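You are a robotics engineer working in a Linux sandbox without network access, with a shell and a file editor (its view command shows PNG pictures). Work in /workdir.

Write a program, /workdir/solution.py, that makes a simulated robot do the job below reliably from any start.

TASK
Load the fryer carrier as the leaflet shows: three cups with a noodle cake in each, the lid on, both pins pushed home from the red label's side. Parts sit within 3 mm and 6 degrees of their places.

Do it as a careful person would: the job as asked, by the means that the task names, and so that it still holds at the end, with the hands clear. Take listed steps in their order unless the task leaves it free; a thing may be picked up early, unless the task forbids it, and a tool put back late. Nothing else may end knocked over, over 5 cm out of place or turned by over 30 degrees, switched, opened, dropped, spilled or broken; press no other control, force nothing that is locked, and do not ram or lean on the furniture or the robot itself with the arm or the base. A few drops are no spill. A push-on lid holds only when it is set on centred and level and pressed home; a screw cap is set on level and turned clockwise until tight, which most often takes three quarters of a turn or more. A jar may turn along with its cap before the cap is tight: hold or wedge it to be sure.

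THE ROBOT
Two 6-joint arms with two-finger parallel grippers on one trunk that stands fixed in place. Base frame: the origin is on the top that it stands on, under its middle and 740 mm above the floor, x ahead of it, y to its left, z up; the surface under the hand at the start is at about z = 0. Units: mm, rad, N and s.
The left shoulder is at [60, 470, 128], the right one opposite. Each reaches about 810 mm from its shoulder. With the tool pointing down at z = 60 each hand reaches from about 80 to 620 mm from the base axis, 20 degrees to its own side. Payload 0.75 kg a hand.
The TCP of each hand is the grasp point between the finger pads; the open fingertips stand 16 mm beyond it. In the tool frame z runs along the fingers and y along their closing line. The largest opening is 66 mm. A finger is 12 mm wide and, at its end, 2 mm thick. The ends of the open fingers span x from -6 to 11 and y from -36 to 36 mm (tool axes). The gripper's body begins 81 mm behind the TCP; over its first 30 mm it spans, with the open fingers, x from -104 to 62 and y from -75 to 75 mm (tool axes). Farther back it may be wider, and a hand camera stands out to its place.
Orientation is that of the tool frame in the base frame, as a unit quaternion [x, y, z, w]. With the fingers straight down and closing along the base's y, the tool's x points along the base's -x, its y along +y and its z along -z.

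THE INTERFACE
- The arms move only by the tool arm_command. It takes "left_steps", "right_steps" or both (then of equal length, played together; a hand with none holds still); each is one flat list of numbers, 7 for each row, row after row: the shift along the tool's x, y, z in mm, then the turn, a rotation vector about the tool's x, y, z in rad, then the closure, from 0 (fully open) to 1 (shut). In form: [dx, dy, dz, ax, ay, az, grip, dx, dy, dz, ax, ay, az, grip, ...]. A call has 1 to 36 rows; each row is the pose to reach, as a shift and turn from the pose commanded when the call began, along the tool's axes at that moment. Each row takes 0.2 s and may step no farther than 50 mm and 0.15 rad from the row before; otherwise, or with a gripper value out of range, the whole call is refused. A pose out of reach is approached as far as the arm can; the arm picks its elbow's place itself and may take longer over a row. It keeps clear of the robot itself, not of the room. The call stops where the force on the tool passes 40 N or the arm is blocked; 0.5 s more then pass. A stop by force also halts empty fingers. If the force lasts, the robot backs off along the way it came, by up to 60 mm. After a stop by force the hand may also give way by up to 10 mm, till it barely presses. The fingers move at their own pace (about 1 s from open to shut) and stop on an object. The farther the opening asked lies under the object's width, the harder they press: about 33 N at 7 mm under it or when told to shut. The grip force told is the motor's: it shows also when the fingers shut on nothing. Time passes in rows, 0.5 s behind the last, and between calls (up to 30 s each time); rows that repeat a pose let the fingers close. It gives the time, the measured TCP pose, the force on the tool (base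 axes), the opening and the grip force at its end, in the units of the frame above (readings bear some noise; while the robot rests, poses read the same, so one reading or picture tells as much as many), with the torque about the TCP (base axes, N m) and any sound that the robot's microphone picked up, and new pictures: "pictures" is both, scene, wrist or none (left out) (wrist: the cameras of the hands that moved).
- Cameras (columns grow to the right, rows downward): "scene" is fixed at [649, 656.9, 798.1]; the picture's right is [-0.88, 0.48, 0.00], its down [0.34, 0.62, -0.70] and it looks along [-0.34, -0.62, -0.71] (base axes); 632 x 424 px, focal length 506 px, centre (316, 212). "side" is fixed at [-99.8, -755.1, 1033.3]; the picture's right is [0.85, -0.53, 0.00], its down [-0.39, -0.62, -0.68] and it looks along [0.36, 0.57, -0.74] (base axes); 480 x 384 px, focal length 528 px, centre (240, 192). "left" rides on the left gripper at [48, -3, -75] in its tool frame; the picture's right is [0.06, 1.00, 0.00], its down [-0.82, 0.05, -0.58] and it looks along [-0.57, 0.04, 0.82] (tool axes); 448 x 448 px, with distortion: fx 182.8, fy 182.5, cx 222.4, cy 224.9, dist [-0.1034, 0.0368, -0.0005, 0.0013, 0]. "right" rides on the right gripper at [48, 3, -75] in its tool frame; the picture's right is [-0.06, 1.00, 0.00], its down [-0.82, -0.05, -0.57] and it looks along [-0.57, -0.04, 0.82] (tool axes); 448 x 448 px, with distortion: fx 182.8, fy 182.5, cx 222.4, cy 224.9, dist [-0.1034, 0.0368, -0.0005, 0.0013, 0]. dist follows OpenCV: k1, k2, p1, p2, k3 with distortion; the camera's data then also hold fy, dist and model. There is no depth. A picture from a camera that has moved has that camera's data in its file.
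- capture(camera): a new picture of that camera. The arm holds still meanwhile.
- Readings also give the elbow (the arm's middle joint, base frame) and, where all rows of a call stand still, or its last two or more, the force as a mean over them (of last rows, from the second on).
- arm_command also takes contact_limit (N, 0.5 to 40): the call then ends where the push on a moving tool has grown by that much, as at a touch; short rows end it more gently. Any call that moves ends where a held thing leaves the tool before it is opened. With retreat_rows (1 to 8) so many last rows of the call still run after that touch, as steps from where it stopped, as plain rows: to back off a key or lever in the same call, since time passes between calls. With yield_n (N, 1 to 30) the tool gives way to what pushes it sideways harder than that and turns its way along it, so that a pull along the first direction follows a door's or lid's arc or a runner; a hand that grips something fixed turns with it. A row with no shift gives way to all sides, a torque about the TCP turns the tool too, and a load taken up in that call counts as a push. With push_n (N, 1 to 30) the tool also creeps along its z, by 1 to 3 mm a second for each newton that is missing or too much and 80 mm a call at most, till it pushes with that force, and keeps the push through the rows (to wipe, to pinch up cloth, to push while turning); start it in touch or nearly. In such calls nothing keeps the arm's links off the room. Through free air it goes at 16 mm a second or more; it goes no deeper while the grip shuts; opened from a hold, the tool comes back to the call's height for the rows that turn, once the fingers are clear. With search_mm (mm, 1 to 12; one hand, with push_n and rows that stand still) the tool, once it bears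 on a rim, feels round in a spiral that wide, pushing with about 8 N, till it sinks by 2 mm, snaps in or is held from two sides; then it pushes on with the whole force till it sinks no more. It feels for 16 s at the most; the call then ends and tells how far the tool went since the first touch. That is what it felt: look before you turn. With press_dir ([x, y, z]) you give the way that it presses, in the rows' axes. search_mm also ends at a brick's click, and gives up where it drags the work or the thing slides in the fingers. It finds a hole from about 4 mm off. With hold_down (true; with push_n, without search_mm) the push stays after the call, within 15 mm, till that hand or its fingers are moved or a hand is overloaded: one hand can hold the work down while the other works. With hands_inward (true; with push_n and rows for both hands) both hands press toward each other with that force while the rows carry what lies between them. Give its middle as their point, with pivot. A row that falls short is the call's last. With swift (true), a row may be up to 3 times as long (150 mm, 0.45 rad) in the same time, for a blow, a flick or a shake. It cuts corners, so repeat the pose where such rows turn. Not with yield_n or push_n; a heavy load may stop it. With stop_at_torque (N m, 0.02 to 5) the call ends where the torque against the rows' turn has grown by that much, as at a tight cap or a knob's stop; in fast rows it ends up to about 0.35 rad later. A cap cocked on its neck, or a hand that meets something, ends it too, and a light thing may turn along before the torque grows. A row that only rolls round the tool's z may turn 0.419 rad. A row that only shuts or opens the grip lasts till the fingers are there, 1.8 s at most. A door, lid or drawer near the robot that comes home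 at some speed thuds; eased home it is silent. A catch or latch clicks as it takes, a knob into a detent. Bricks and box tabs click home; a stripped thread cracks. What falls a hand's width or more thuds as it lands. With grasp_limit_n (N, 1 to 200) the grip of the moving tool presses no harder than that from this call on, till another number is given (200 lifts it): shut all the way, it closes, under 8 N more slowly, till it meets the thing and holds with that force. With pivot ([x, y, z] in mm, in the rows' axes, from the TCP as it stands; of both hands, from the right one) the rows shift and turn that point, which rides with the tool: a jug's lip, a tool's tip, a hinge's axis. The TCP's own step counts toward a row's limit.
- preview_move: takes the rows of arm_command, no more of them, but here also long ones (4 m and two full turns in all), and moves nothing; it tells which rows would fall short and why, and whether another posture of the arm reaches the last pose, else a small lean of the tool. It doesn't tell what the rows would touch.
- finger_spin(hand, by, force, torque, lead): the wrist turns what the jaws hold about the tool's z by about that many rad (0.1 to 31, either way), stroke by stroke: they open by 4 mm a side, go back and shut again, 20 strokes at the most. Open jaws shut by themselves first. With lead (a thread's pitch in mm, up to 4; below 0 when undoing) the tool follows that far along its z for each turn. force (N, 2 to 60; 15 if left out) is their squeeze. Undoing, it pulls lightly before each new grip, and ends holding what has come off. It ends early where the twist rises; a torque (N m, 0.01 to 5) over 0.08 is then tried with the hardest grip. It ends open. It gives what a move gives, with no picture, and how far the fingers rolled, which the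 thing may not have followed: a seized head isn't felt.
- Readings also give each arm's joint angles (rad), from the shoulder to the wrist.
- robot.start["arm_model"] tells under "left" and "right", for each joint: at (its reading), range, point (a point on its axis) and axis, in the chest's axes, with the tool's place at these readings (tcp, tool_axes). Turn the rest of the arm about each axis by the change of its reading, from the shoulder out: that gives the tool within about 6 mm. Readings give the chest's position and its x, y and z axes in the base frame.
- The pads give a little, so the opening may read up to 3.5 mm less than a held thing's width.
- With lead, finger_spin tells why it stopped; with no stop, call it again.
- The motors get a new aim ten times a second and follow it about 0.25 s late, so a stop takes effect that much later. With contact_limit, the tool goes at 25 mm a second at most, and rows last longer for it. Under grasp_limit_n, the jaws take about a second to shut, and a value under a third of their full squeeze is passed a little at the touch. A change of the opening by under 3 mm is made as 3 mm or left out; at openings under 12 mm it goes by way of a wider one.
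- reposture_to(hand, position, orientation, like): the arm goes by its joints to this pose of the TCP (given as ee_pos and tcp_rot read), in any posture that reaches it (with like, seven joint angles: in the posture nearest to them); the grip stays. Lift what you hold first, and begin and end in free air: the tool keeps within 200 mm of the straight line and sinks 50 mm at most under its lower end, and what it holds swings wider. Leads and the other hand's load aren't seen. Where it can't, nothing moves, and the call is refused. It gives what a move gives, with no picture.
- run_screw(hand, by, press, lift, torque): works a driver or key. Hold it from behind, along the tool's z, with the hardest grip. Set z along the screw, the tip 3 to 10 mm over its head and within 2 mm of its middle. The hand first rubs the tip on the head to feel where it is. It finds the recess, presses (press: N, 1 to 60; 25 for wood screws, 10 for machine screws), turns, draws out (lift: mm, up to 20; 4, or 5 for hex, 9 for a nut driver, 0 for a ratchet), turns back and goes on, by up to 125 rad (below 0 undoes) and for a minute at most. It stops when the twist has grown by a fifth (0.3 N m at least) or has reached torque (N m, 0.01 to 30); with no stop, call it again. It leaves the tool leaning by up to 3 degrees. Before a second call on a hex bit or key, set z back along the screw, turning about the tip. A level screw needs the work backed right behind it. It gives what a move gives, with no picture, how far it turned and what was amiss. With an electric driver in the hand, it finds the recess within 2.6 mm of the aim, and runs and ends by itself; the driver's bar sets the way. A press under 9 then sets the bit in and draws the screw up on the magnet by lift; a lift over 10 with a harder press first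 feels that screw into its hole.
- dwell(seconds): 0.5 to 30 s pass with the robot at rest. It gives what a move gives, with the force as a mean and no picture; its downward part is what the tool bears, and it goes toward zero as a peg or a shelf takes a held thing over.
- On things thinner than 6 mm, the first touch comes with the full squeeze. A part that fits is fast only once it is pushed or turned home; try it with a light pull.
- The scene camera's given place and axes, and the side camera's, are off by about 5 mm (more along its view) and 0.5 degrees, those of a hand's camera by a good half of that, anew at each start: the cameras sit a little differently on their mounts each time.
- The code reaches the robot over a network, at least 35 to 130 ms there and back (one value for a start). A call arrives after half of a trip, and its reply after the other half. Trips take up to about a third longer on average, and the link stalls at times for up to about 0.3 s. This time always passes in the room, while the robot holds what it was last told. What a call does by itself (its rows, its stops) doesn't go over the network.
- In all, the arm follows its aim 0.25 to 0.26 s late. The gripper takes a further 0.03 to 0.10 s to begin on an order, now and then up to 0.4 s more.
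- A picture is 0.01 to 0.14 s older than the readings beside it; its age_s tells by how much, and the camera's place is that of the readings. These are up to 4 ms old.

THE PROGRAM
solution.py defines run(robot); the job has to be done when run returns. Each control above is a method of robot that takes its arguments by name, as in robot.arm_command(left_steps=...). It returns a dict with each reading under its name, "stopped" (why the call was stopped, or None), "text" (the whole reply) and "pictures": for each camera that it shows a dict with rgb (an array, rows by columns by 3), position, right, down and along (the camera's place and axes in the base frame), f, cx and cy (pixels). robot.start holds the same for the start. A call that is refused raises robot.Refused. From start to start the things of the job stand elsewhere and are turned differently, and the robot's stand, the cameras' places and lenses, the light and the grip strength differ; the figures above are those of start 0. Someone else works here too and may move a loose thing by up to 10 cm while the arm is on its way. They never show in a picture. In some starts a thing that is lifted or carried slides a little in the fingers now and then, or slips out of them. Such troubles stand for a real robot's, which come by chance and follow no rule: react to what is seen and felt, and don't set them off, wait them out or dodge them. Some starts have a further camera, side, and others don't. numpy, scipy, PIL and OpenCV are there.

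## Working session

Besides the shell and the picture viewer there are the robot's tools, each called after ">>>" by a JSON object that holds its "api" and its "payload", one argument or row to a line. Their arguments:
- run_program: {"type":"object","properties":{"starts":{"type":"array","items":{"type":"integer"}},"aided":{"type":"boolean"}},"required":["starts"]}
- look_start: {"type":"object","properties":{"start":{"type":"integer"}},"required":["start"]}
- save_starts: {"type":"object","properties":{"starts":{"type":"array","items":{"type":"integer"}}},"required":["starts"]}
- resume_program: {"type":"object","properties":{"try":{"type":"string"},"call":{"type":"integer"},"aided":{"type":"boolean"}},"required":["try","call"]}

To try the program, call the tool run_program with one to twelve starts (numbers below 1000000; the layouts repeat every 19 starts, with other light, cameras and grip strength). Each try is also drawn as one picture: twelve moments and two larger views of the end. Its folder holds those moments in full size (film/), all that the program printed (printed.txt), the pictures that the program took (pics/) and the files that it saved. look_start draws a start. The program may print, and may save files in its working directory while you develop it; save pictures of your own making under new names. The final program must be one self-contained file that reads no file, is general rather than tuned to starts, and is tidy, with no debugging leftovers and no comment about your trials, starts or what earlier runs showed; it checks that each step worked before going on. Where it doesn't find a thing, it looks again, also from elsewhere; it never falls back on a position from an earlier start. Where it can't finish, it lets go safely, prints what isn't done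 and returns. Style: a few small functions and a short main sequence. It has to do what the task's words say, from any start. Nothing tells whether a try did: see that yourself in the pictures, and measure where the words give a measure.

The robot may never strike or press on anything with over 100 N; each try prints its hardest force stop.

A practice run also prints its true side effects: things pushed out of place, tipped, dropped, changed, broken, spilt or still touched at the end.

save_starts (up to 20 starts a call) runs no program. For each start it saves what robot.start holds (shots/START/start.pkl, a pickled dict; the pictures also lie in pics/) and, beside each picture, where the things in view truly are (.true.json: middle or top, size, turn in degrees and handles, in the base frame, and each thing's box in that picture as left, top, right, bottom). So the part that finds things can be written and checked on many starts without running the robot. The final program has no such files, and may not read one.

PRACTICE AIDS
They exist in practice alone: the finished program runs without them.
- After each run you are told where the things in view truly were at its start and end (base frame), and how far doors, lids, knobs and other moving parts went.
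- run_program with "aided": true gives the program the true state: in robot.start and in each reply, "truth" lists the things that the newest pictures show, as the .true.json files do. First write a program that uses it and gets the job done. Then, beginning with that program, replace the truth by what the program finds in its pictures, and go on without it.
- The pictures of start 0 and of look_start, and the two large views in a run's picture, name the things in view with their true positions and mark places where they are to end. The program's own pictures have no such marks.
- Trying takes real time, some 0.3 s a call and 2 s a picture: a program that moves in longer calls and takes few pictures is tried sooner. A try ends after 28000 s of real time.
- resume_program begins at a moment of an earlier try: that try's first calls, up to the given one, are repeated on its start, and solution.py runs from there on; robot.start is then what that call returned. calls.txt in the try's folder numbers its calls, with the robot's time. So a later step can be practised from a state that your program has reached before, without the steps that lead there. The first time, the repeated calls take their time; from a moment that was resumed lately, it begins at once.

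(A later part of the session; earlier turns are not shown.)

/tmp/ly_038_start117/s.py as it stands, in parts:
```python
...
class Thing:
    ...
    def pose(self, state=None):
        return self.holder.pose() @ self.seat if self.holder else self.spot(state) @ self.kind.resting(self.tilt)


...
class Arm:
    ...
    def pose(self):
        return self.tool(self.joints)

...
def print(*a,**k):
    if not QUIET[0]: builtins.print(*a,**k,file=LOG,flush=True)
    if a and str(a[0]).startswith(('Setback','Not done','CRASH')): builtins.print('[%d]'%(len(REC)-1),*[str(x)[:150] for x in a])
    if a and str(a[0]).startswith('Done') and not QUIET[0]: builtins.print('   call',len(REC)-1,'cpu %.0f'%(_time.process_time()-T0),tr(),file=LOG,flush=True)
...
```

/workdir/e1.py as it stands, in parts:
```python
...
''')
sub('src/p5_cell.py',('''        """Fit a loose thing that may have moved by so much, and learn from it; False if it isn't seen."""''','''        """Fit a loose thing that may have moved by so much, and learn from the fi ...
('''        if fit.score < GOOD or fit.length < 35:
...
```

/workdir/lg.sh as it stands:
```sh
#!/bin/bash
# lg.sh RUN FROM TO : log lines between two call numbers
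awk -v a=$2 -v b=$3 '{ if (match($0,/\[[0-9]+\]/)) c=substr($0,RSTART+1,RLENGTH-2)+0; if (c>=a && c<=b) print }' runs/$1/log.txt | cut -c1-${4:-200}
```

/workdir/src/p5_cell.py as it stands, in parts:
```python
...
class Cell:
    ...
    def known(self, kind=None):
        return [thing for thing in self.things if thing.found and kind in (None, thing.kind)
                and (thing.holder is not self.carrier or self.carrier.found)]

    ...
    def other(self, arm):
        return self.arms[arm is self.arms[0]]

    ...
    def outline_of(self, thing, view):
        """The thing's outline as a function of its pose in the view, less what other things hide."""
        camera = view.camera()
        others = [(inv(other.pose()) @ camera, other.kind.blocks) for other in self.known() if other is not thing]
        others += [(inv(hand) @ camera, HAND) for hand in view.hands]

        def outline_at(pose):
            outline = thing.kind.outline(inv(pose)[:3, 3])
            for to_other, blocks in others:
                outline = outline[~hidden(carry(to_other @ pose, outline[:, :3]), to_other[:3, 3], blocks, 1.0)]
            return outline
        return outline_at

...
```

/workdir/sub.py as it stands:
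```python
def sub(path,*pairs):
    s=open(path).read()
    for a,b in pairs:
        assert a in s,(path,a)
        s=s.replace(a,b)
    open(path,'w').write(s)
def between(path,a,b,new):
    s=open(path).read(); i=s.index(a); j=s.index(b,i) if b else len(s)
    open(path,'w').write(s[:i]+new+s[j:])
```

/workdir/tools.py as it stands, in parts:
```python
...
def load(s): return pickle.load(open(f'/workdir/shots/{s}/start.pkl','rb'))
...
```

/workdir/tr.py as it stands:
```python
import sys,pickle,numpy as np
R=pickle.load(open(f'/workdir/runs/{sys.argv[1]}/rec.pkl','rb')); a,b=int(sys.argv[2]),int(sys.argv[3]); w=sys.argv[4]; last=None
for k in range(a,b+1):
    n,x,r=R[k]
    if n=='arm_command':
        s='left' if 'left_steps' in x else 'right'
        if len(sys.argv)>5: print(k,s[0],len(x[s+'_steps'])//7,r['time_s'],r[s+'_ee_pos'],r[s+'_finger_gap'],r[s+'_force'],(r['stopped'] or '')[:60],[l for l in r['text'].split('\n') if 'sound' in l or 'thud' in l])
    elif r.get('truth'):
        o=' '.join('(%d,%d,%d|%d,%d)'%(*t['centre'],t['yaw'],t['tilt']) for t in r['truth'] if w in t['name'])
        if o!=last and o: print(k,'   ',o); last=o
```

```bash
cd /workdir && python3 - <<'E'
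from sub import *
sub('src/p5_cell.py',('''        others = [(inv(other.pose()) @ camera, other.kind.blocks) for other in self.known() if other is not thing]
''','''        others = [(inv(other.pose()) @ camera, other.kind.blocks) for other in self.known()
                  if other is not thing and other.kind is not DISH]
'''))
E
./lg.sh 038_start114 418 660 170 | grep -v "^  fit\|yellow" | head -130
```

```text
  lower [418] True 2 [-0.3 -0.2  1.1] [-0.1 -0.1 -0. ] [1.5, -2.0, 3.9]
  load [419] lid  [-0.1  0.   0.2] [ 0.1 -0.6  0.1]
Done: lid
   call 422 cpu 98 rier(364,50,43|-90,0) cup(290,118,31|-169,0) cake(290,120,30|-128,0) cup(290,50,31|-156,0) cake(287,-19,30|-78,0) cup(289,-18,31|101,0) cake(290,49,30|
  pin_effort [0. 0. 0.] 11.5
PICK [422] pin left cost 10.8 [174.5 241.2  20.6] pitch 0.05 [ 1.1 -0.1  2.4 -0.   0.8  1.7]
  settle True 1 [ 0.1  0.1 -0.2] [0.  0.1 0.1]
  lower [430] True 2 [1.  0.5 0. ] [ 0.3 -0.  -0.2] [3.2, -1.8, 5.5]
  settle True 0 [1.  0.5 0. ] [ 0.3 -0.  -0.2]
  fingers [431] left 0 17.4 32.5
  load [432] pin ref [ 0.1 -0.  -0.9] [-0.4 -0.4 -0.4]
  load [437] pin  [ 0.  -0.1 -0.4] [ 0.3 -0.   0.7]
  lower [439] True 2 [-0.2  0.2 -0.2] [-0.2 -0.1  0.1] [3.1, -8.8, 11.8]
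PICK [441] pin right cost 9.8 [162.    0.   20.6] pitch 0.05 [ 1.4  0.6  1.5 -0.1  1.1  1.4]
  settle True 1 [-0.2 -0.2  0.7] [-0.1  0.2  0.2]
  lower [451] True 2 [1.  0.2 0. ] [ 0.3 -0.2 -0.3] [0.8, 3.0, 4.1]
  settle True 0 [1.  0.2 0. ] [ 0.3 -0.2 -0.3]
  fingers [452] right 0 17.4 33.3
  load [453] pin ref [ 0.1  0.1 -0.1] [ 0.   0.1 -0.1]
  fingers [459] left 0 0.0 11.3
  settle True 1 [-0.4  0.4 -1.2] [ 0.1  0.1 -0.1]
  lower [463] True 2 [-0.1 -0.8  0.3] [-0.   0.2 -0.2] [1.2, -2.3, 4.6]
  load [466] pin  [ 0.   0.1 -0.3] [-0.3 -0.4 -0.3]
  load [469] pin  [ 0.   0.  -0.3] [ 0.1 -0.3  0. ]
  across [470] z,slope 68.0 -0.0 -> 68.0 -0.0 [(67.0, 0)]
  settle True 4 [0.7 0.1 0.5] [ 0.1  0.  -0.1]
  load [477] pin  [ 0.1  0.  -0.3] [ 0.2 -0.1  0.5]
  load [480] pin  [ 0.   0.  -0.1] [0.2 0.  0.4]
  load [483] pin  [-0.1  0.  -0. ] [ 0.1 -0.   0.8]
  load [486] pin  [-0.   0.  -0.1] [-0.1 -0.1  0.9]
  load [489] pin  [-0.   0.  -0.1] [-0.  -0.   0.9]
  load [492] pin  [ 0.   0.  -0.2] [-0.  -0.1  1. ]
  feed [492] 0 7.7
  settle False 5 [-1.   0.1  0.7] [-0.  -0.   0.4]
  load [498] pin  [ 0.   0.  -0.3] [-0.  -0.2 -0.2]
  across [499] z,slope 67.7 -0.5 -> 67.7 -0.5 [(67.0, 1)]
  settle True 2 [-0.4  0.1  0.1] [-0.  -0.1 -0.1]
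  load [504] pin  [ 0.   0.  -0.3] [ 0.1 -0.2  0.2]
  load [507] pin  [ 0.  -0.  -0.3] [ 0.2 -0.1  0.2]
  feed [507] 2 -0.3
  settle True 3 [0.2 0.7 1.4] [ 0.4 -0.  -0.4]
  load [511] pin  [ 0.   0.  -0.4] [-0.  -0.5 -0.1]
  across [512] z,slope 70.8 0.1 -> 70.8 0.1 [(70.0, 1)]
  settle True 4 [ 0.6 -0.7 -0. ] [-0.1  0.1 -0.3]
  load [519] pin  [ 0.1 -0.  -0.3] [ 0.2 -0.2  0.3]
  load [522] pin  [ 0.1 -0.  -0.3] [ 0.1 -0.3  0.8]
  load [525] pin  [-0.  -0.  -0.2] [ 0.2 -0.1  1. ]
  load [528] pin  [ 0.   0.  -0.3] [-0.  -0.1  0.7]
  feed [528] -2 4.0
  settle False 5 [-0.2  0.6  0.6] [0.3 0.1 0.1]
  load [534] pin  [-0.1 -0.  -0.2] [ 0.1 -0.   0.2]
  across [535] z,slope 64.9 -0.5 -> 64.9 -0.5 [(65.0, 4)]
  settle True 1 [ 0.   0.3 -0.6] [-0.2  0.1 -0.1]
  load [539] pin  [-0.  -0.  -0.3] [ 0.1 -0.1  0.2]
  load [542] pin  [ 0.  -0.  -0.5] [ 0.2 -0.4  0.3]
  feed [542] 4 -0.5
  settle True 3 [-0.3  0.2  0.4] [ 0.  -0.2 -0. ]
  load [546] pin  [-0.   0.  -0.3] [-0.1 -0.2 -0.1]
  across [547] z,slope 71.3 0.0 -> 71.3 0.0 [(72.0, 4)]
  settle True 5 [ 0.1  0.2 -0.6] [ 0.2  0.1 -0.1]
  load [555] pin  [-0.  -0.  -0.4] [ 0.2 -0.3  0.4]
  load [558] pin  [ 0.  -0.  -0.4] [ 0.1 -0.3  0.8]
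  load [561] pin  [-0.  -0.  -0.2] [ 0.1 -0.1  0.8]
  load [564] pin  [-0.  -0.  -0.2] [ 0.1 -0.1  1. ]
  load [567] pin  [ 0.1  0.  -0.3] [-0.  -0.   0.9]
  load [570] pin  [-0.   0.  -0.1] [-0.2 -0.1  0.6]
  load [573] pin  [ 0.   0.1 -0. ] [-0.3 -0.1  0.5]
  load [576] pin  [ 0.  0. -0.] [-0.3 -0.1  0.6]
  feed [576] -4 9.1
  settle True 4 [-0.2 -1.3 -0.3] [-0.2  0.1 -0.4]
Setback: the pin doesn't go in
  load [593] pin  [-0. -0.  0.] [-0.   0.1  0.6]
  lower [598] False 5 [-1.9  1.7  1.9] [ 0.2  0.1 -0.1] [-6.1, 5.3, 18.6]
  pin_effort [0. 0. 0.] 12.7
PICK [600] pin right cost 13.1 [250.  -62.1  20.6] pitch 0.45 [ 1.1  0.3  2.   0.4  0.5 -0.9]
  settle True 1 [-0.5  0.7  0.8] [0.  0.1 0.2]
  lower [609] True 2 [-0.4 -0.4  0.4] [ 0.1  0.  -0.2] [1.6, 1.8, 5.8]
  settle True 0 [-0.4 -0.4  0.4] [ 0.1  0.  -0.2]
  fingers [610] right 0 17.4 33.3
  load [611] pin ref [-1.  -0.  -0.5] [ 0.3 -0.1  0.5]
  fingers [617] left 0 0.0 0.0
  settle True 1 [-0.2  0.5  0.2] [0.4 0.3 0.1]
  lower [621] True 2 [-0.  -0.3  0.1] [-0.2  0.   0.1] [2.6, -1.1, 5.5]
  load [624] pin  [-0.1 -0.  -0.2] [0.1 0.2 0.4]
  load [627] pin  [-0.1 -0.  -0.2] [-0.3  0.  -0.3]
  across [628] z,slope 67.0 0.6 -> 67.0 0.6 [(66.0, 0)]
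  settle True 1 [0.9 0.2 0.1] [-0.1  0.2  0.4]
  load [632] pin  [-0.1  0.  -0.3] [-0.2  0.1 -0.4]
  load [635] pin  [-0.1  0.  -0.3] [-0.2  0.1 -0.3]
  load [638] pin  [-0.1  0.  -0.4] [-0.3  0.  -0.2]
  load [641] pin  [-0.1  0.  -0.5] [-0.2 -0.   0.1]
  load [644] pin  [-0.1  0.  -0.5] [-0.2 -0.   0.1]
  feed [644] 0 20.7
  settle True 1 [-0.5  0.1 -0.5] [0.  0.2 0.5]
  lower [659] True 2 [-0.1 -0.2  0.4] [-0.3 -0.2 -0. ] [1.0, 0.9, 4.0]
  settle True 2 [-0.  -1.  -0.1] [-0.1  0.5 -0.2]
```

```bash
cd /workdir && python3 tr.py 038_start114 462 530 fryer v | cut -c1-150; python3 - <<'E'
import pickle
R=pickle.load(open('runs/038_start114/rec.pkl','rb'))
for k in (463,464,465,468,476,479,485,491,518,554,575,621,622,631,640): print(k,R[k][2].get('left_force'),R[k][2].get('left_ee_pos'),R[k][2].get('right_force'))
print(R[464][2]['text'][-400:])
E
```

```text
462 l 6 826.4 [292.7, 128.2, 81.2] 0.0 [2.1, -2.0, 5.7]  []
463 l 3 827.6 [292.0, 126.1, 74.3] 0.0 [1.2, -2.3, 4.6]  []
464 l 10 830.1 [294.0, 124.2, 72.6] 0.0 [-2.1, 4.9, 28.9]  []
465 r 25 835.7 [230.4, -60.9, 161.7] 17.4 [-4.9, -13.4, -3.7]  []
466     (365,50,43|-90,0)
467 r 6 837.9 [227.8, -59.6, 85.7] 17.4 [1.3, 2.4, 5.3]  []
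468 r 5 839.5 [228.3, -58.1, 75.3] 17.4 [-0.7, 2.4, 4.9]  []
471 r 2 840.9 [237.8, -59.4, 74.1] 17.4 [-5.5, -12.7, -1.0]  []
472 r 2 841.9 [238.8, -59.7, 74.1] 17.4 [-0.2, 3.0, -6.4]  []
473 r 2 842.8 [239.2, -59.8, 74.2] 17.4 [4.4, 11.4, -3.8]  []
474 r 2 843.8 [238.6, -59.4, 75.8] 17.4 [5.8, 13.8, -2.5]  []
475 r 3 845.0 [240.3, -59.6, 77.4] 17.4 [-6.4, -12.2, -1.9]  []
476 r 3 846.1 [241.9, -59.7, 76.1] 17.4 [-7.8, -12.1, -1.1]  []
478 r 3 847.7 [242.7, -59.0, 75.0] 17.4 [-7.0, -13.0, 0.7]  []
479 r 3 848.9 [243.6, -59.4, 75.2] 17.4 [-9.3, -12.6, -1.2]  []
481 r 2 850.2 [245.5, -59.7, 75.5] 17.4 [-11.1, -13.2, 1.1]  []
482 r 2 851.2 [249.2, -59.5, 75.3] 17.4 [-11.3, -16.0, 1.5]  []
483     (366,50,43|-89,0)
484 r 3 852.7 [250.4, -60.1, 74.2] 17.4 [-2.0, 10.9, 0.3]  []
485 r 3 853.9 [252.6, -60.7, 74.6] 17.4 [-11.9, -13.1, -3.3]  []
486     (368,50,43|-89,0)
487 r 3 855.5 [256.5, -61.9, 75.0] 17.4 [-10.1, -9.4, -4.7]  []
488 r 3 856.6 [260.8, -61.5, 74.9] 17.4 [-12.4, -18.5, 0.3]  []
489     (372,51,43|-87,0)
490 r 3 858.1 [263.8, -63.3, 74.2] 17.4 [-1.2, 11.4, 1.4]  []
491 r 3 859.3 [266.5, -64.2, 74.8] 17.4 [-8.6, -5.7, -7.9]  []
492     (374,52,43|-86,0)
493 r 3 860.9 [259.7, -66.5, 74.3] 17.4 [12.2, 19.8, -3.1]  []
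494 r 3 862.0 [249.9, -67.8, 74.8] 17.4 [11.9, 15.6, -4.7]  []
495 r 2 863.0 [236.7, -65.3, 74.7] 17.4 [-4.1, -11.4, -3.0]  []
496 r 2 864.0 [243.2, -64.3, 76.6] 17.4 [-5.0, -8.3, -0.3]  []
497 r 2 864.9 [244.2, -65.8, 75.5] 17.4 [-0.8, 4.2, 4.1]  []
498     (367,45,43|-89,0)
500 r 2 866.4 [243.1, -68.8, 75.2] 17.4 [1.2, 2.3, -6.5]  []
501 r 2 867.3 [242.3, -65.6, 76.7] 17.4 [0.1, 0.2, -6.5]  []
502 r 3 868.5 [243.9, -64.8, 78.0] 17.4 [-7.2, -10.0, -1.4]  []
503 r 3 869.6 [244.0, -64.9, 78.0] 17.4 [-8.4, -9.1, 1.1]  []
505 r 3 871.2 [244.1, -64.7, 76.9] 17.4 [-6.3, 1.8, 6.3]  []
506 r 2 872.2 [244.9, -64.6, 77.2] 17.4 [-5.5, 2.5, 2.4]  []
507     (368,46,43|-89,0)
508 r 2 873.5 [246.0, -66.7, 75.1] 17.4 [7.0, 16.5, -1.5]  []
509 r 2 874.6 [236.5, -67.6, 76.8] 17.4 [3.6, 9.8, -3.3]  []
510 r 2 875.6 [236.2, -63.7, 77.7] 17.4 [-3.9, -11.9, -1.1]  []
513 r 2 877.0 [242.7, -64.6, 73.9] 17.4 [-5.7, -11.4, -0.3]  []
514 r 2 878.0 [242.8, -65.2, 72.1] 17.4 [-5.4, -11.2, -2.1]  []
515 r 2 878.9 [243.6, -65.8, 72.1] 17.4 [4.8, 12.2, -3.2]  []
516 r 2 879.9 [243.3, -66.3, 72.5] 17.4 [4.3, 11.3, -1.7]  []
517 r 3 881.0 [246.5, -64.8, 74.6] 17.4 [-7.7, -14.9, -2.4]  []
518 r 3 882.2 [246.7, -64.9, 74.6] 17.4 [-8.0, -12.0, -1.6]  []
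520 r 3 883.8 [247.9, -65.3, 74.2] 17.4 [-10.1, -11.7, 1.5]  []
521 r 3 884.9 [248.2, -64.8, 72.7] 17.4 [-10.3, -9.4, 3.9]  []
523 r 3 886.5 [249.0, -64.9, 72.7] 17.4 [-10.5, -4.3, 3.4]  []
524 r 3 887.7 [255.3, -65.9, 72.6] 17.4 [-3.4, 4.7, 4.1]  []
525     (371,47,43|-87,0)
526 r 3 889.3 [256.1, -67.0, 72.1] 17.4 [-14.3, -13.1, 1.5]  []
527 r 3 890.5 [262.2, -67.8, 71.7] 17.4 [-11.9, -12.2, 1.2]  []
528     (374,49,43|-86,0)
529 r 3 892.0 [260.7, -68.8, 71.0] 17.4 [13.5, 20.6, -3.6]  []
530 r 3 893.2 [242.3, -70.8, 70.0] 17.4 [6.3, 13.2, -3.5]  []
463 [1.2, -2.3, 4.6] [292.0, 126.1, 74.3] [9.9, 1.8, 3.5]
464 [-2.1, 4.9, 28.9] [294.0, 124.2, 72.6] [10.3, 1.4, 3.9]
465 [-1.2, 5.2, 28.3] [294.8, 124.1, 72.7] [-4.9, -13.4, -3.7]
468 [-2.5, 3.1, 29.1] [294.8, 124.1, 72.7] [-0.7, 2.4, 4.9]
476 [-1.6, 3.4, 28.0] [294.9, 123.9, 72.7] [-7.8, -12.1, -1.1]
479 [-1.5, 3.9, 29.7] [295.0, 123.9, 72.7] [-9.3, -12.6, -1.2]
485 [0.9, 1.6, 30.4] [296.4, 123.1, 72.5] [-11.9, -13.1, -3.3]
491 [2.3, 2.4, 31.3] [299.3, 121.7, 72.6] [-8.6, -5.7, -7.9]
518 [-0.5, 1.5, 28.2] [296.7, 119.1, 72.6] [-8.0, -12.0, -1.6]
554 [1.4, -0.6, 31.1] [298.7, 117.7, 72.6] [-8.6, -11.5, 2.0]
575 [7.8, -4.0, 29.6] [303.5, 117.7, 72.7] [-15.2, -13.7, 0.3]
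621 [2.6, -1.1, 5.5] [321.3, 63.9, 108.3] [10.9, 1.4, 2.3]
622 [3.2, -0.3, 28.4] [324.4, 54.1, 107.3] [9.9, 1.5, 3.6]
631 [3.4, -0.4, 30.3] [324.5, 53.7, 107.2] [-6.5, -13.1, -1.0]
640 [2.2, -1.4, 30.0] [324.9, 53.4, 107.2] [-13.3, -16.0, 2.4]
ean force: [10.6, 1.18, 3.56]
right_wrist_torque: [-0.07, -0.04, -0.01]
right_finger_gap: 17.4
right_finger_force: 33.3
right_joint angles: [0.0, -0.346, 0.0, 1.946, -0.021, 1.55, -0.035]
right_elbow: [14.1, -470.0, 430.0]
left joints allow a turn about the tool's z of: [4.189, -1.745]
chest position: [-0.1, -0.2, 128.0]
chest axes: [[1.0, 0.0, 0.0003], [0.0, 1.0, 0.0001], [-0.0003, -0.0001, 1.0]]
```

```bash
cd /workdir && ls && cat build.sh && wc -l src/*.py && cat src/p0_geometry.py src/p1_shapes.py
```

```text
a1.py
a2.py
a3.py
a4.py
a5.py
a6.py
a7.py
a8.py
b1.py
b2.py
b3.py
b4.py
b5.py
build.sh
cams6.pkl
cf.py
cg.py
ck.py
cl.py
col.py
cov.py
crop.py
cs.py
dev.py
drop.py
ds.py
e1.py
ex2.py
exp.py
fits.pkl
fr.pkl
fr1.py
fr2.pkl
fr3.py
gc.pkl
gf.pkl
gx.py
gy.py
gz.py
id1.py
id2.py
id3.py
id4.py
kin.py
lag.pkl
lg.sh
ly.py
map.py
mc.py
me.py
mem.py
mock.py
mon.sh
mv.py
o1.txt
o2.txt
off.py
ov
pics
pins.py
plan_test.py
pp.py
pt2.py
pt3.py
pt4.py
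pv.py
pz.py
replay.py
res.py
restart.off
rq.py
runs
rv.py
sh1.py
sh2.py
sh3.py
shots
slips.py
sol_006.py
sol_007.py
solution.py
src
src_bak1
src_bak2
start0
stop.py
sub.py
sv.py
t1.py
tools.py
tr.py
v
vis.py
w2.py
wk.py
wk2.py
ys.py
yv.py
#!/bin/bash
cd /workdir; cat src/p*.py "$@" > solution.py; python3 -c "import ast;ast.parse(open('solution.py').read())"
   90 src/p0_geometry.py
  219 src/p1_shapes.py
  205 src/p2_view.py
   78 src/p3_belief.py
  187 src/p4_arm.py
  171 src/p5_cell.py
  177 src/p6_search.py
  281 src/p7_moves.py
  381 src/p8_job.py
 1789 total
"""Load the fryer carrier: three cups, a cake in each, the lid, both pins.

Every part is a wire model that is fitted to the edges in the pictures. The fits feed one
Kalman filter, which holds the parts' places and the errors of the arms and their cameras.
Units are mm and rad; poses are 4 x 4 matrices.
"""
import collections
import contextlib
import copy
import functools
import itertools

import cv2
import numpy as np
from numpy.linalg import inv, norm
from scipy.ndimage import maximum_filter
from scipy.spatial.distance import cdist
from scipy.spatial.transform import Rotation

RANDOM = np.random.default_rng(0)


class Setback(Exception):
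    """A step did not work out."""


def cheapest(options):
    """The option with the lowest cost, which is its first item."""
    return min(options, key=lambda option: option[0], default=(np.inf, None))


# ---------------------------------------------------------------- poses

def frame(shift=(0, 0, 0), turn=(0, 0, 0)):
    pose = np.eye(4)
    pose[:3, :3] = cv2.Rodrigues(np.array(turn, float))[0]
    pose[:3, 3] = shift
    return pose


def flat(x, y, z=0, yaw=0):
    return frame((x, y, z), (0, 0, yaw))


def twist(step):
    return frame(step[:3], step[3:])


def turn_of(pose):
    return Rotation.from_matrix(pose[:3, :3]).as_rotvec()


def step_of(pose):
    return np.r_[pose[:3, 3], turn_of(pose)]


def gap_between(pose, start):
    """Shift and turn from start to pose, in the outer frame's axes."""
    return np.r_[pose[:3, 3] - start[:3, 3], turn_of(pose @ inv(start))]


def carry(pose, points):
    return np.asarray(points) @ pose[:3, :3].T + pose[:3, 3]


def raised(pose, height):
    return flat(0, 0, height) @ pose


def yaw_of(pose):
    return np.arctan2(pose[1, 0], pose[0, 0])


def spread(shift, degrees):
    """Covariance of a pose that is unsure by so many mm and degrees along and about each axis."""
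    return np.diag(np.r_[np.broadcast_to(shift, 3), np.radians(np.broadcast_to(degrees, 3))] ** 2)


def moved_spread(pose, cov):
    """A covariance of steps in a thing's own frame, as one of steps in the outer frame."""
    turn = pose[:3, :3]
    change = np.block([[turn, np.cross(pose[:3, 3], turn.T).T], [np.zeros((3, 3)), turn]])
    return change @ cov @ change.T


def hand_down(point, yaw, pitch=0):
    """Fingers down at a point, the camera looking along yaw, the tips swung forward by pitch."""
    return flat(*point, yaw) @ frame(turn=(0, np.pi - pitch, 0))


# ---------------------------------------------------------------- shapes
# An outline is an array of short strokes: the middle of each, then its direction times its length.

WELLS, POSTS = (-68, 0, 68), (-112, 112)
FLOOR, DECK, POST_TOP, HOLE = 7.6, 23, 79.4, 67.5
CUP_HEIGHT, CAKE_HEIGHT, PIN_HEAD, PIN_TIP, DISH_FLOOR = 46, 36, 12, 46, 4
RIM, SHANK = FLOOR + CUP_HEIGHT, PIN_TIP - PIN_HEAD
FINGER = np.array([(15.4, 20.9, -23.4), (8.4, 0.27, 16.1), (-1.55, 0.07, 15.4), (-27, 7.1, -53.9)])


def path(corners, stroke=3.0):
    parts = []
    for a, b in itertools.pairwise(np.array(corners, float)):
        count = max(1, round(norm(b - a) / stroke))
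        middles = a + np.outer((np.arange(count) + 0.5) / count, b - a)
        parts.append(np.c_[middles, np.tile((b - a) / count, (count, 1))])
    return np.vstack(parts)


def rectangle(x, y, z, half_x, half_y, stroke=3.0):
    signs = ((1, 1), (1, -1), (-1, -1), (-1, 1), (1, 1))
    return path([(x + a * half_x, y + b * half_y, z) for a, b in signs], stroke)


def circle(centre, radius, axis=(0, 0, 1), count=56):
    u = np.cross(axis, (0, 1, 0)) / norm(axis)
    v = np.cross(axis, u) / norm(axis)
    angle = np.arange(count)[:, None] * 2 * np.pi / count
    return np.c_[centre + radius * (np.cos(angle) * u + np.sin(angle) * v),
                 2 * np.pi * radius / count * (np.cos(angle) * v - np.sin(angle) * u)]


def flanks(a, b, radius, eye, end_radius=None):
    """The two lines that bound a rod as seen from eye."""
    a, b = np.array(a, float), np.array(b, float)
    axis = (b - a) / norm(b - a)
    toward = eye - a - axis * ((eye - a) @ axis)
    cos = min(radius / norm(toward), 0.99)
    toward /= norm(toward)
    sides = [cos * toward + s * np.sqrt(1 - cos ** 2) * np.cross(axis, toward) for s in (-1, 1)]
    return np.vstack([path([a + radius * s, b + (end_radius or radius) * s], 2.5) for s in sides])


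def rod(a, b, radius, eye):
    parts = [flanks(a, b, radius, eye)]
    for end, outward in ((a, np.subtract(a, b)), (b, np.subtract(b, a))):
        rim = circle(np.array(end), radius, outward, round(2 * radius))
        sight = eye - rim[:, :3]
        parts.append(rim[(sight @ outward > 0) | ((sight * (rim[:, :3] - end)).sum(1) > 0)])
    return np.vstack(parts)


def block(x, y, half_x, half_y, low, high):
    return (x - half_x, y - half_y, low), (x + half_x, y + half_y, high)


def drum(radius, low, high, x=0, y=0):
    return [block(x, y, radius * np.cos(a), radius * np.sin(a), low, high) for a in (0.3, 0.62, 0.95, 1.27)]


def hidden(points, eye, blocks, margin):
    """Which points have one of the blocks, grown by margin, between them and the eye."""
    blocks = np.array(blocks, float)[:, :, None]
    sight = eye - points + 1e-9
    a, b = (blocks[:, 0] - margin - points) / sight, (blocks[:, 1] + margin - points) / sight
    enter, leave = np.minimum(a, b).max(2), np.maximum(a, b).min(2)
    return ((leave > np.maximum(enter, 0)) & (enter < 1)).any(0)


def distance_to(points, blocks, axes=3):
    """How far each point lies from the nearest block; with two axes, as seen from above."""
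    points, blocks = points[:, :axes], np.array(blocks, float)[:, :, None, :axes]
    beyond = np.maximum(blocks[:, 0] - points, points - blocks[:, 1])
    return (norm(np.maximum(beyond, 0), axis=2) + np.minimum(beyond.max(2), 0)).min(0)


def corners_of(blocks, spacing=35):
    grids = [itertools.product(*[np.linspace(a, b, int((b - a) / spacing) + 2) for a, b in zip(*one)])
             for one in blocks]
    return np.array([point for grid in grids for point in grid])


def unhidden(outline, eye, blocks):
    return outline[~hidden(outline[:, :3], eye, blocks, -0.15)]


CARRIER_BODY = [block(0, 0, 42, 130, FLOOR - 3, FLOOR), block(0, 0, 42, 104.2, FLOOR, DECK),
                *[block(0, y, 8, 8, FLOOR, POST_TOP - 4.2) for y in POSTS],
                *[block(0, y, 5.1, 5.1, FLOOR, POST_TOP) for y in POSTS]]
CARRIER_HANDLE = [block(80, 0, 38, 42, 10, 35), block(133, 0, 22, 12, 27, 67), block(170, 0, 20, 12, 48, 86)]
KNOB = [block(0, 0, 7.7, 28.7, 4, 31)]
HAND_BODY = corners_of([((-104, -75, -111), (62, 75, -81)), ((30, -22, -95), (70, 22, -65))], 22)
HAND = [block(0, 0, 12, 25, -20, 16), block(0, 0, 28, 45, -81, -20), block(0, 0, 65, 75, -220, -81)]


def carrier_outline(eye):
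    """x runs from the label's side to the handle, y along the wells."""
    plate = rectangle(0, 0, FLOOR, 42, 130)
    parts = [plate[abs(plate[:, 1]) > 104], rectangle(0, 0, DECK, 42, 104.2),
             rod((116.4, 0, 38), (183.3, 0, 75.7), 12.1, eye)]
    parts += [circle(np.array((0, y, DECK)), 28.6) for y in WELLS]
    for y in POSTS:
        side = np.sign(y)
        parts += [rectangle(0, y, POST_TOP, 5.1, 5.1, 2), rectangle(0, y, POST_TOP - 4.2, 8, 8, 2),
                  flanks((42, 40 * side, 13), (73.5, 40 * side, 13), 2, eye),
                  flanks((73.5, 40 * side, 13), (116.4, 12 * side, 38), 2, eye)]
        for x in (-8, 8):
            parts.append(circle(np.array((x, y, HOLE)), 3.3, (1, 0, 0), 14))
            parts += [path([(x, y + d, FLOOR), (x, y + d, POST_TOP - 4.2)]) for d in (-8, 8)]
    return unhidden(np.vstack(parts), eye, CARRIER_BODY)


def facing(ring, eye):
    return (ring[:, :2] * (eye[:2] - ring[:, :2])).sum(1) > 0


def cup_outline(eye):
    rim, foot = circle(np.array((0, 0, CUP_HEIGHT)), 28.1), circle(np.array((0, 0, 1.5)), 27.3)
    parts = [rim[facing(rim, eye) | (eye[2] > CUP_HEIGHT)], foot[facing(foot, eye) | (eye[2] < 0)]]
    if eye[2] > CUP_HEIGHT + 5:
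        floor = circle(np.array((0, 0, 3.5)), 24.8)
        through_top = floor[:, :2] + (eye[:2] - floor[:, :2]) * (CUP_HEIGHT - 3.5) / (eye[2] - 3.5)
        parts += [circle(np.array((0, 0, CUP_HEIGHT)), 25.8), floor[norm(through_top, axis=1) < 24.5]]
    if norm(eye[:2]) > 35:
        parts.append(flanks((0, 0, 3), (0, 0, 42), 28.1, eye))
    return np.vstack(parts)


def cake_outline(eye):
    """Only what bounds the cake against its ground: it has no sharp edges of its own."""
    top, foot = circle(np.array((0, 0, 32)), 23), circle(np.array((0, 0, 2.5)), 21)
    near = facing(top, eye)
    sides = [flanks((0, 0, 2.5), (0, 0, 32), 21, eye, 23)] if near.any() else []
    return np.vstack([top[near != (eye[2] > 32)], foot[near != (eye[2] < 2.5)], *sides])


def lid_outline(eye):
    """y runs along the lid."""
    parts = [rectangle(0, 0, 4, 31.9, 129), rectangle(0, 0, 4, 24.6, 93.8), rectangle(0, 0, 31, 7.7, 28.7, 2),
             rectangle(0, 0, 5.5, 7.7, 28.7, 2), *[rectangle(0, y, 4, 9, 9, 2) for y in POSTS]]
    parts += [path([(x, y, 5.5), (x, y, 31)]) for x in (-7.7, 7.7) for y in (-28.7, 28.7)]
    return unhidden(np.vstack(parts), eye, KNOB)


def pin_outline(eye):
    """x runs from the middle of the eight-sided head to the tip."""
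    angle = np.pi / 8 + np.arange(9) * np.pi / 4
    corner = 9.6 * np.c_[0 * angle, np.cos(angle), np.sin(angle)]
    shown = ((eye - corner[:8]) * (corner[:8] + corner[1:])).sum(1) > 0
    half = np.array((PIN_HEAD - 0.3, 0, 0))
    shank = np.vstack([flanks(half, (PIN_TIP - 5, 0, 0), 2.7, eye),
                       flanks((PIN_TIP - 5, 0, 0), (PIN_TIP, 0, 0), 2.7, eye, 0.8),
                       path([(PIN_TIP, -0.8, 0), (PIN_TIP, 0.8, 0)])])
    parts = [unhidden(shank, eye, [block(0, 0, PIN_HEAD, 8, -8, 8)])]
    for k in range(8):
        if shown[k] or shown[k - 1]:
            parts.append(path([corner[k] - half, corner[k] + half], 2.5))
        parts += [path(corner[k:k + 2] + s * half, 2.5) for s in (-1, 1) if shown[k] != (s * eye[0] > PIN_HEAD)]
    return np.vstack(parts)


def dish_outline(eye):
    return rectangle(0, 0, 16, 124, 94, 6)


def leaflet_outline(eye):
    return path([(-96, -210, 0), (-96, 210, 0), (39, 210, 265), (39, -210, 265), (-96, -210, 0)], 8)


def finger_outline(gap):
    ridge, tip, heel, root = FINGER
    one = path([0.6 * ridge + 0.4 * tip, tip, heel, 0.15 * heel + 0.85 * root], 1.5) + (0, gap / 2, 0, 0, 0, 0)
    return np.vstack([one, one * (1, -1, 1, 1, -1, 1)])


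@functools.cache
def hand_points(gap):
    """Points on the outside of the gripper, in its tool frame."""
    ridge, tip, heel, root = FINGER
    rims = path([(27, 30, -50), ridge, (11, 2.5, 16), (-6, 2.5, 16), (-12, 20, -23), (-27, 30, -54)], 8)
    one = np.vstack([rims, path([(25, 7, -45), tip, heel, root], 8)])[:, :3] + (0, gap / 2, 0)
    return np.vstack([one, one * (1, -1, 1), HAND_BODY])


class Kind:
    """A sort of thing. It looks the same at so many turns round its upright; mark is a point of its colour."""

    def __init__(self, name, outline, blocks, turns, mark=(0, 0, 0), colour=None, rest=0.0):
        self.name, self.outline, self.blocks, self.turns = name, outline, blocks, turns
        self.mark, self.colour, self.rest = np.array(mark, float), colour, rest
        self.layer = "yellow" if outline is cake_outline else "plain"
        self.points = corners_of(blocks)
        self.radius = norm(self.points, axis=1).max()

    def resting(self, tilt=0.0):
        """Its pose on the table; a round thing may be tilted onto its side or its top."""
        if not tilt:
            return flat(0, 0, self.rest)
        half, radius = self.points[:, 2].max() / 2, norm(self.points[:, :2], axis=1).max()
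        return frame((0, 0, radius if tilt == LYING else half), (0, tilt, 0)) @ flat(0, 0, -half)

    def yaws(self, tilt, spacing):
        """Turns round the upright in which it looks different."""
        turns = 1 if tilt == LYING else self.turns
        return np.arange(0, 2 * np.pi / turns, spacing) if turns < ROUND else [0]


ROUND, LYING = 24, np.pi / 2
CARRIER = Kind("carrier", carrier_outline, CARRIER_BODY + CARRIER_HANDLE, 1, (150, 0, 57), "red")
CUP = Kind("cup", cup_outline, drum(28, 0, CUP_HEIGHT), ROUND, (0, 0, 23))
CAKE = Kind("cake", cake_outline, drum(22.5, 0, CAKE_HEIGHT), ROUND, (0, 0, 18), "yellow")
LID = Kind("lid", lid_outline, KNOB + [block(0, 0, 32, 129, 0, 4)], 2, (0, 0, 22), "red")
PIN = Kind("pin", pin_outline, [block(0, 0, PIN_HEAD, 9, -9, 9), block(29, 0, 17, 2.7, -2.7, 2.7)], 1,
           colour="yellow", rest=9)
DISH = Kind("dish", dish_outline, [block(0, 0, 125, 95, 0, 3), *[block(x, 0, 3, 95, 0, 16) for x in (-122, 122)],
                                   *[block(0, y, 125, 3, 0, 16) for y in (-92, 92)]], 2)
LEAFLET = Kind("leaflet", leaflet_outline,
               [block(z / 3.9, 0, 96 - z / 3.9, 210, z, z + 27) for z in range(0, 260, 27)], 1)
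```

```bash
cd /workdir && cat src/p7_moves.py
```

```text
# ---------------------------------------------------------------- choosing grasps

# Height and heading of the pinch on the part, the least and the most gap of fingers that hold it, the openings
# asked for around it and on it, the force limit, and the height over its seat at which the part is lined up.
Grasp = collections.namedtuple("Grasp", "height heading least most opening closing force entry")
GRASPS = {CUP: Grasp(33, 0, 49, 60, OPEN, 0, 22, 20), CAKE: Grasp(27, 0, 35, 42.8, OPEN, 41, 7.9, 46),
          LID: Grasp(17, np.pi / 2, 10, 21, 40, 0, 200, 31), PIN: Grasp(1.5, 0, 12, 23, 31, 0, 200, 0)}
PINCH = frame((2.5, 0, 10))
PITCHES = (0.05, 0.25, 0.45, 0.62, 0.78, 0.9)
# A way to have a part at its goal, and a plan to pick a part up for that way.
Way = collections.namedtuple("Way", "cost arm grip spot tilt roll brace", defaults=(None, 0, 0, None))
Plan = collections.namedtuple("Plan", "cost way thing grip")


def grip_on(kind, pitch, reverse=False):
    """The tool's pose in the part's frame."""
    return hand_down((0, 0, GRASPS[kind].height), GRASPS[kind].heading + np.pi * reverse, pitch) @ inv(PINCH)


def cramp(arm, pose, hull):
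    """How much the hand crowds the foot and the shoulder of its own arm."""
    foot = distance_to(hull, drum(108, 0, 98, *arm.shoulder[:2])).min()
    shoulder = norm((carry(pose, [(0, 50, -100), (0, -50, -100)]) - arm.shoulder)[:, :2], axis=1).min()
    return max(10 - foot, 0) / 3 + max(148 - shoulder, 0) / 2


def effort(cell, arm, pose, gap, ignore=(), lean=False):
    """How awkward a pose of the hand is; infinite where it can't be taken. With lean it may be tilted to reach."""
    stretch = arm.stretch(pose)
    joints = arm.solve(pose) if 150 < stretch < STRETCH + (70 if lean else -5) and pose[2, 2] < -0.5 else None
    if joints is None or joints[4] < 0.2 or arm.solve(raised(pose, CRUISE - pose[2, 3]), joints) is None:
        return np.inf
    hull = arm.hull(joints, gap)
    room = min(cell.clearance(hull, ignore), carry(pose, HAND_BODY)[:, 2].min())
    if room < 1:
        return np.inf
    reach = max(stretch - 520, 0) / 30 + max(stretch - STRETCH, 0) / 4
    wrist = abs(joints[3]) + 4 * max(0.6 - joints[4], 0) + (joints[5] / 2.7) ** 6
    doubt = sum(2 * np.exp(-norm(joints - posture) ** 2 / 0.25) for posture in arm.troubled)
    return 10 / room + cramp(arm, pose, hull) + reach + wrist + doubt + np.arccos(-pose[2, 2])


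def best_turn(cell, arm, thing, pose, grip, lean=False):
    """The easiest way to have the part at a pose with this grip: its effort, and the part's turn about its axis."""
    turns = [flat(0, 0, 0, 2 * np.pi * k / thing.kind.turns) for k in range(thing.kind.turns)]
    if lean and thing.kind is PIN:
        turns += [frame(turn=(roll, 0, 0)) for roll in (-0.2, -0.1, 0.1, 0.2)]
    gap = GRASPS[thing.kind].opening
    return cheapest((effort(cell, arm, pose @ turn @ grip, gap, [thing], lean) + 25 * abs(turn[2, 1]), turn)
                    for turn in turns)


def holds_on(cell, kind):
    """Each arm with each grip that it may take on a part."""
    pitches = (-0.45, -0.25) * (kind is PIN) + PITCHES
    return [(arm, grip_on(kind, pitch, reverse)) for arm in cell.arms for pitch in pitches
            for reverse in {False, kind is PIN}]


def ways_to(cell, thing, spot, holds, tilt=0):
    pose = spot @ thing.kind.resting(tilt)
    ways = [Way(best_turn(cell, arm, thing, pose, grip)[0], arm, grip, spot, tilt) for arm, grip in holds]
    return [way for way in ways if way.cost < np.inf]


def plan_pick(cell, thing, pose, ways):
    best = Plan(np.inf, None, thing, None)
    for way in sorted(ways, key=lambda way: way.cost):
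        if way.cost < best.cost:
            cost, turn = best_turn(cell, way.arm, thing, pose, way.grip, lean=True)
            best = cheapest([best, Plan(way.cost + cost, way, thing, turn @ way.grip)])
    return best


def free_spots(cell, thing):
    """Bare places for the part, first those that both arms reach best."""
    places = sorted(itertools.product(range(70, 500, 30), range(-300, 301, 30)),
                    key=lambda place: max(norm(place - arm.shoulder[:2]) for arm in cell.arms))
    for place, yaw in itertools.product(places, thing.kind.yaws(0, np.pi / 4)):
        if cell.room_for(thing.kind, flat(*place, 0, yaw), [thing]) > 25:
            yield flat(*place, 0, yaw)


def plan_relay(cell, things, ways):
    """The pick that brings a part to a spot from which it can go one of the ways; its cost is that of both moves."""
    options, kind = [], things[0].kind
    for spot in itertools.islice(free_spots(cell, things[0]), 400):
        onward = plan_pick(cell, things[0], spot @ kind.resting(), ways).cost
        if onward < np.inf:
            there = ways_to(cell, things[0], spot, holds_on(cell, kind))
            plan = cheapest(plan_pick(cell, thing, thing.pose(), there) for thing in things)
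            options.append(plan._replace(cost=plan.cost + onward))
        if len(options) >= 16:
            break
    return cheapest(options)


def plan_turn(cell, thing):
    """The pick that sets a tipped part upright or, where there is none, lays it so that there is."""
    holds = [(arm, grip_on(thing.kind, side * pitch)) for arm in cell.arms for side in (1, -1)
             for pitch in (0.62, 0.78, 0.95, LYING, 2.2, 2.5)]
    spots = list(itertools.islice(free_spots(cell, thing), 0, 40, 10))
    upright, lying = [way for spot in spots for way in ways_to(cell, thing, spot, holds)], []
    plan = plan_pick(cell, thing, thing.pose(), upright)
    for spot, yaw in itertools.product(spots if plan.cost > 8 else (), thing.kind.yaws(LYING, np.pi / 3)):
        spot = spot @ flat(0, 0, 0, yaw)
        onward = plan_pick(cell, thing, spot @ thing.kind.resting(LYING), upright).cost
        if onward < 8:
            lying += [way._replace(cost=way.cost + onward) for way in ways_to(cell, thing, spot, holds, LYING)]
    return cheapest([plan, plan_pick(cell, thing, thing.pose(), lying)])


# ---------------------------------------------------------------- handling

def yellow_share(view, thing, height=CAKE_HEIGHT, radius=12):
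    """How yellow the view is along a ring round a thing's upright."""
    ring = carry(inv(view.camera()) @ thing.pose(), circle(np.array((0, 0, height)), radius)[:, :3])
    shown = view.shows(ring)
    return view.colour("yellow")[view.cells(ring[shown])].mean() if shown.mean() > 0.5 else 0


def is_holding(arm, view):
    """The gap tells, but not of a cake: the fingers are not shut on it, which would crush it."""
    if arm.load.kind is CAKE:
        return yellow_share(view, arm.load) > 0.5
    return GRASPS[arm.load.kind].least < arm.gap < GRASPS[arm.load.kind].most


def check_load(cell, arm, view, play=(0.4, 0.4, 0.4), sliding=3):
    """Measure how the part sits in the fingers: as grasped or slid down, unless a turn fits clearly better."""
    thing, guess, fits = arm.load, arm.pose() @ arm.grasped, []
    pinch, down = inv(arm.grasped) @ PINCH, np.r_[guess[2, :3], 0, 0, 0]
    for margin, cov in ((0, moved_spread(pinch, spread(play, (1, 0.7, 1))) + sliding ** 2 * np.outer(down, down)),
                        (0.12, moved_spread(pinch, spread((7, 0.4, 7), (1, 15, 1))))):
        pose, fit = cell.measure(view, thing, guess, cov)
        mostly_hidden = fit.length < 60
        if (not margin) if mostly_hidden else fit:
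            fits.append((margin - fit.score, margin, inv(arm.pose()) @ pose))
    if not fits or not is_holding(arm, view):
        raise Setback(f"the {thing.kind.name} has slipped")
    _, turned, thing.seat = cheapest(fits)
    if turned or not sliding:
        arm.grasped = thing.seat


def look(cell, arm, thing, shift=4, degrees=2):
    """Check the hand's load and the place of a thing on the table in a new picture."""
    view = cell.capture(arm)
    if arm.load:
        check_load(cell, arm, view)
    if shown_length(view, thing) > 5 and not (cell.observe(view, thing, shift, degrees)
                                              or cell.observe(view, thing, 12, 8)):
        thing.lose()
        raise Setback(f"the {thing.kind.name} is not where it was")
    return view


def lower(arm, pose, within=1.5):
    """Go down to a pose without overshooting it; False if the hand is held up."""
    if arm.pose()[2, 3] > pose[2, 3] + 12:
        arm.slide(raised(pose, 7), 6)
    for _ in range(4):
        arm.slide(pose, 4)
        if arm.pose()[2, 3] < pose[2, 3] + within:
            return True
    return False


def pick(cell, plan):
    arm, thing, grasp = plan.way.arm, plan.thing, GRASPS[plan.thing.kind]
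    over = carry(thing.pose(), thing.kind.points)[:, 2].max() - (thing.pose() @ plan.grip @ PINCH)[2, 3] + 18
    cell.go_above(arm, thing.pose() @ plan.grip)
    arm.set_fingers(grasp.opening)
    planned = thing.pose()
    look(cell, arm, thing, 6, 4)
    arm.slide(raised(thing.pose() @ plan.grip, over + 15), 20)
    look(cell, arm, thing)
    pose = thing.pose() @ plan.grip
    moved = norm((thing.pose() - planned)[:3, 3])
    if moved > 15 or moved > 3 and effort(cell, arm, pose, arm.gap, [thing], True) == np.inf:
        raise Setback(f"the {thing.kind.name} needs another grasp")
    arm.settle(raised(pose, over), (1.5, 1.5, 4))
    if not lower(arm, pose, 2):
        raise Setback(f"the hand doesn't get down to the {thing.kind.name}")
    arm.settle(pose, (2, 2, 2), 3)
    arm.set_fingers(grasp.closing, grasp.force)
    if not grasp.least < arm.gap < grasp.most:
        raise Setback(f"the {thing.kind.name} was missed")
    arm.load, arm.grasped = thing, twist(step_of(inv(arm.pose()) @ pose) * (1, 0, 1, 0, 1, 0)) @ inv(plan.way.grip)
    thing.attach(arm, arm.grasped)
    arm.setbacks = 0
    check_load(cell, arm, cell.capture(arm), (1.5, 0.4, 1), 0)
    arm.rise(pose[2, 3] + 40, 8)


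def feel_in(arm, pose):
    """Go down to a pose just inside an opening, circling where the part is held up on the rim."""
    for radius in (2, 3.5):
        arm.slide(pose, 3)
        if arm.pose()[2, 3] > pose[2, 3] + 3.5:
            arm.wiggle(radius)
        if arm.pose()[2, 3] <= pose[2, 3] + 3.5:
            return True
    return False


def let_go(arm):
    grasp = GRASPS[arm.load.kind]
    arm.set_fingers(grasp.opening)
    if grasp.most + 7 < arm.gap < grasp.opening - 5:
        arm.set_fingers(arm.gap - 3)
    arm.load = None
    arm.rise(arm.pose()[2, 3] + 65)


def put_down(cell, arm, spot, tilt=0):
    thing, pose = arm.load, spot @ arm.load.kind.resting(tilt)
    pose = pose @ best_turn(cell, arm, thing, pose, inv(thing.seat))[1]
    cell.go_above(arm, pose @ inv(thing.seat))
    arm.slide(raised(pose @ inv(thing.seat), 30), 15)
    with contextlib.suppress(Setback):
        check_load(cell, arm, cell.capture(arm))
    lower(arm, raised(pose @ inv(thing.seat), -0.5))
    thing.put(spot, 4, 3, tilt)
    let_go(arm)


def move(cell, plan):
    if not plan.way:
        raise Setback(f"no way to move the {plan.thing.kind.name}")
    pick(cell, plan)
    put_down(cell, plan.way.arm, plan.way.spot, plan.way.tilt)


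def empty_hand(cell, arm):
    """Set the arm's load down on the nearest bare place."""
    if arm.load:
        spots = sorted(free_spots(cell, arm.load), key=lambda spot: norm((spot - arm.pose())[:2, 3]))
        for tilt, spot in itertools.product((0, LYING), spots):
            if cheapest(ways_to(cell, arm.load, spot, [(arm, inv(arm.load.seat))], tilt))[0] < 5:
                return put_down(cell, arm, spot, tilt)
        raise Setback(f"no room to set the {arm.load.kind.name} down")


def stand_up(cell, thing):
    """Turn a part that fell until it is seen to stand upright."""
    for _ in range(4):
        examine(cell, thing)
        if not thing.found:
            break
        if not thing.tilt:
            thing.dropped = False
            return
        move(cell, plan_turn(cell, thing))
    raise Setback(f"the {thing.kind.name} doesn't stand upright")


def fetch(cell, kind, ways_for):
    """Get a part into a hand, held for one of the ways that ways_for(holds) gives; returns that way."""
    for arm in cell.arms:
        if arm.load and arm.load.kind is kind and not arm.load.dropped and arm.setbacks < 2:
            if ways := ways_for([(arm, inv(arm.load.seat))]):
                return cheapest(ways)
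        empty_hand(cell, arm)
    loose = cell.loose(kind)
    for thing in loose:
        if thing.dropped:
            stand_up(cell, thing)
    ways = ways_for(holds_on(cell, kind))
    if not loose or not ways:
        raise Setback(f"the {kind.name}'s place is out of reach" if loose else f"no {kind.name} is found")
    plan = cheapest(plan_pick(cell, thing, thing.pose(), ways) for thing in loose)
    if plan.cost > cheapest(ways).cost + 4 and (relay := plan_relay(cell, loose, ways))[0] + 1.5 < plan.cost:
        move(cell, relay)
        plan = plan_pick(cell, relay.thing, relay.thing.pose(), ways)
    if not plan.way:
        raise Setback(f"no way to reach the {kind.name}")
    pick(cell, plan)
    return plan.way
```

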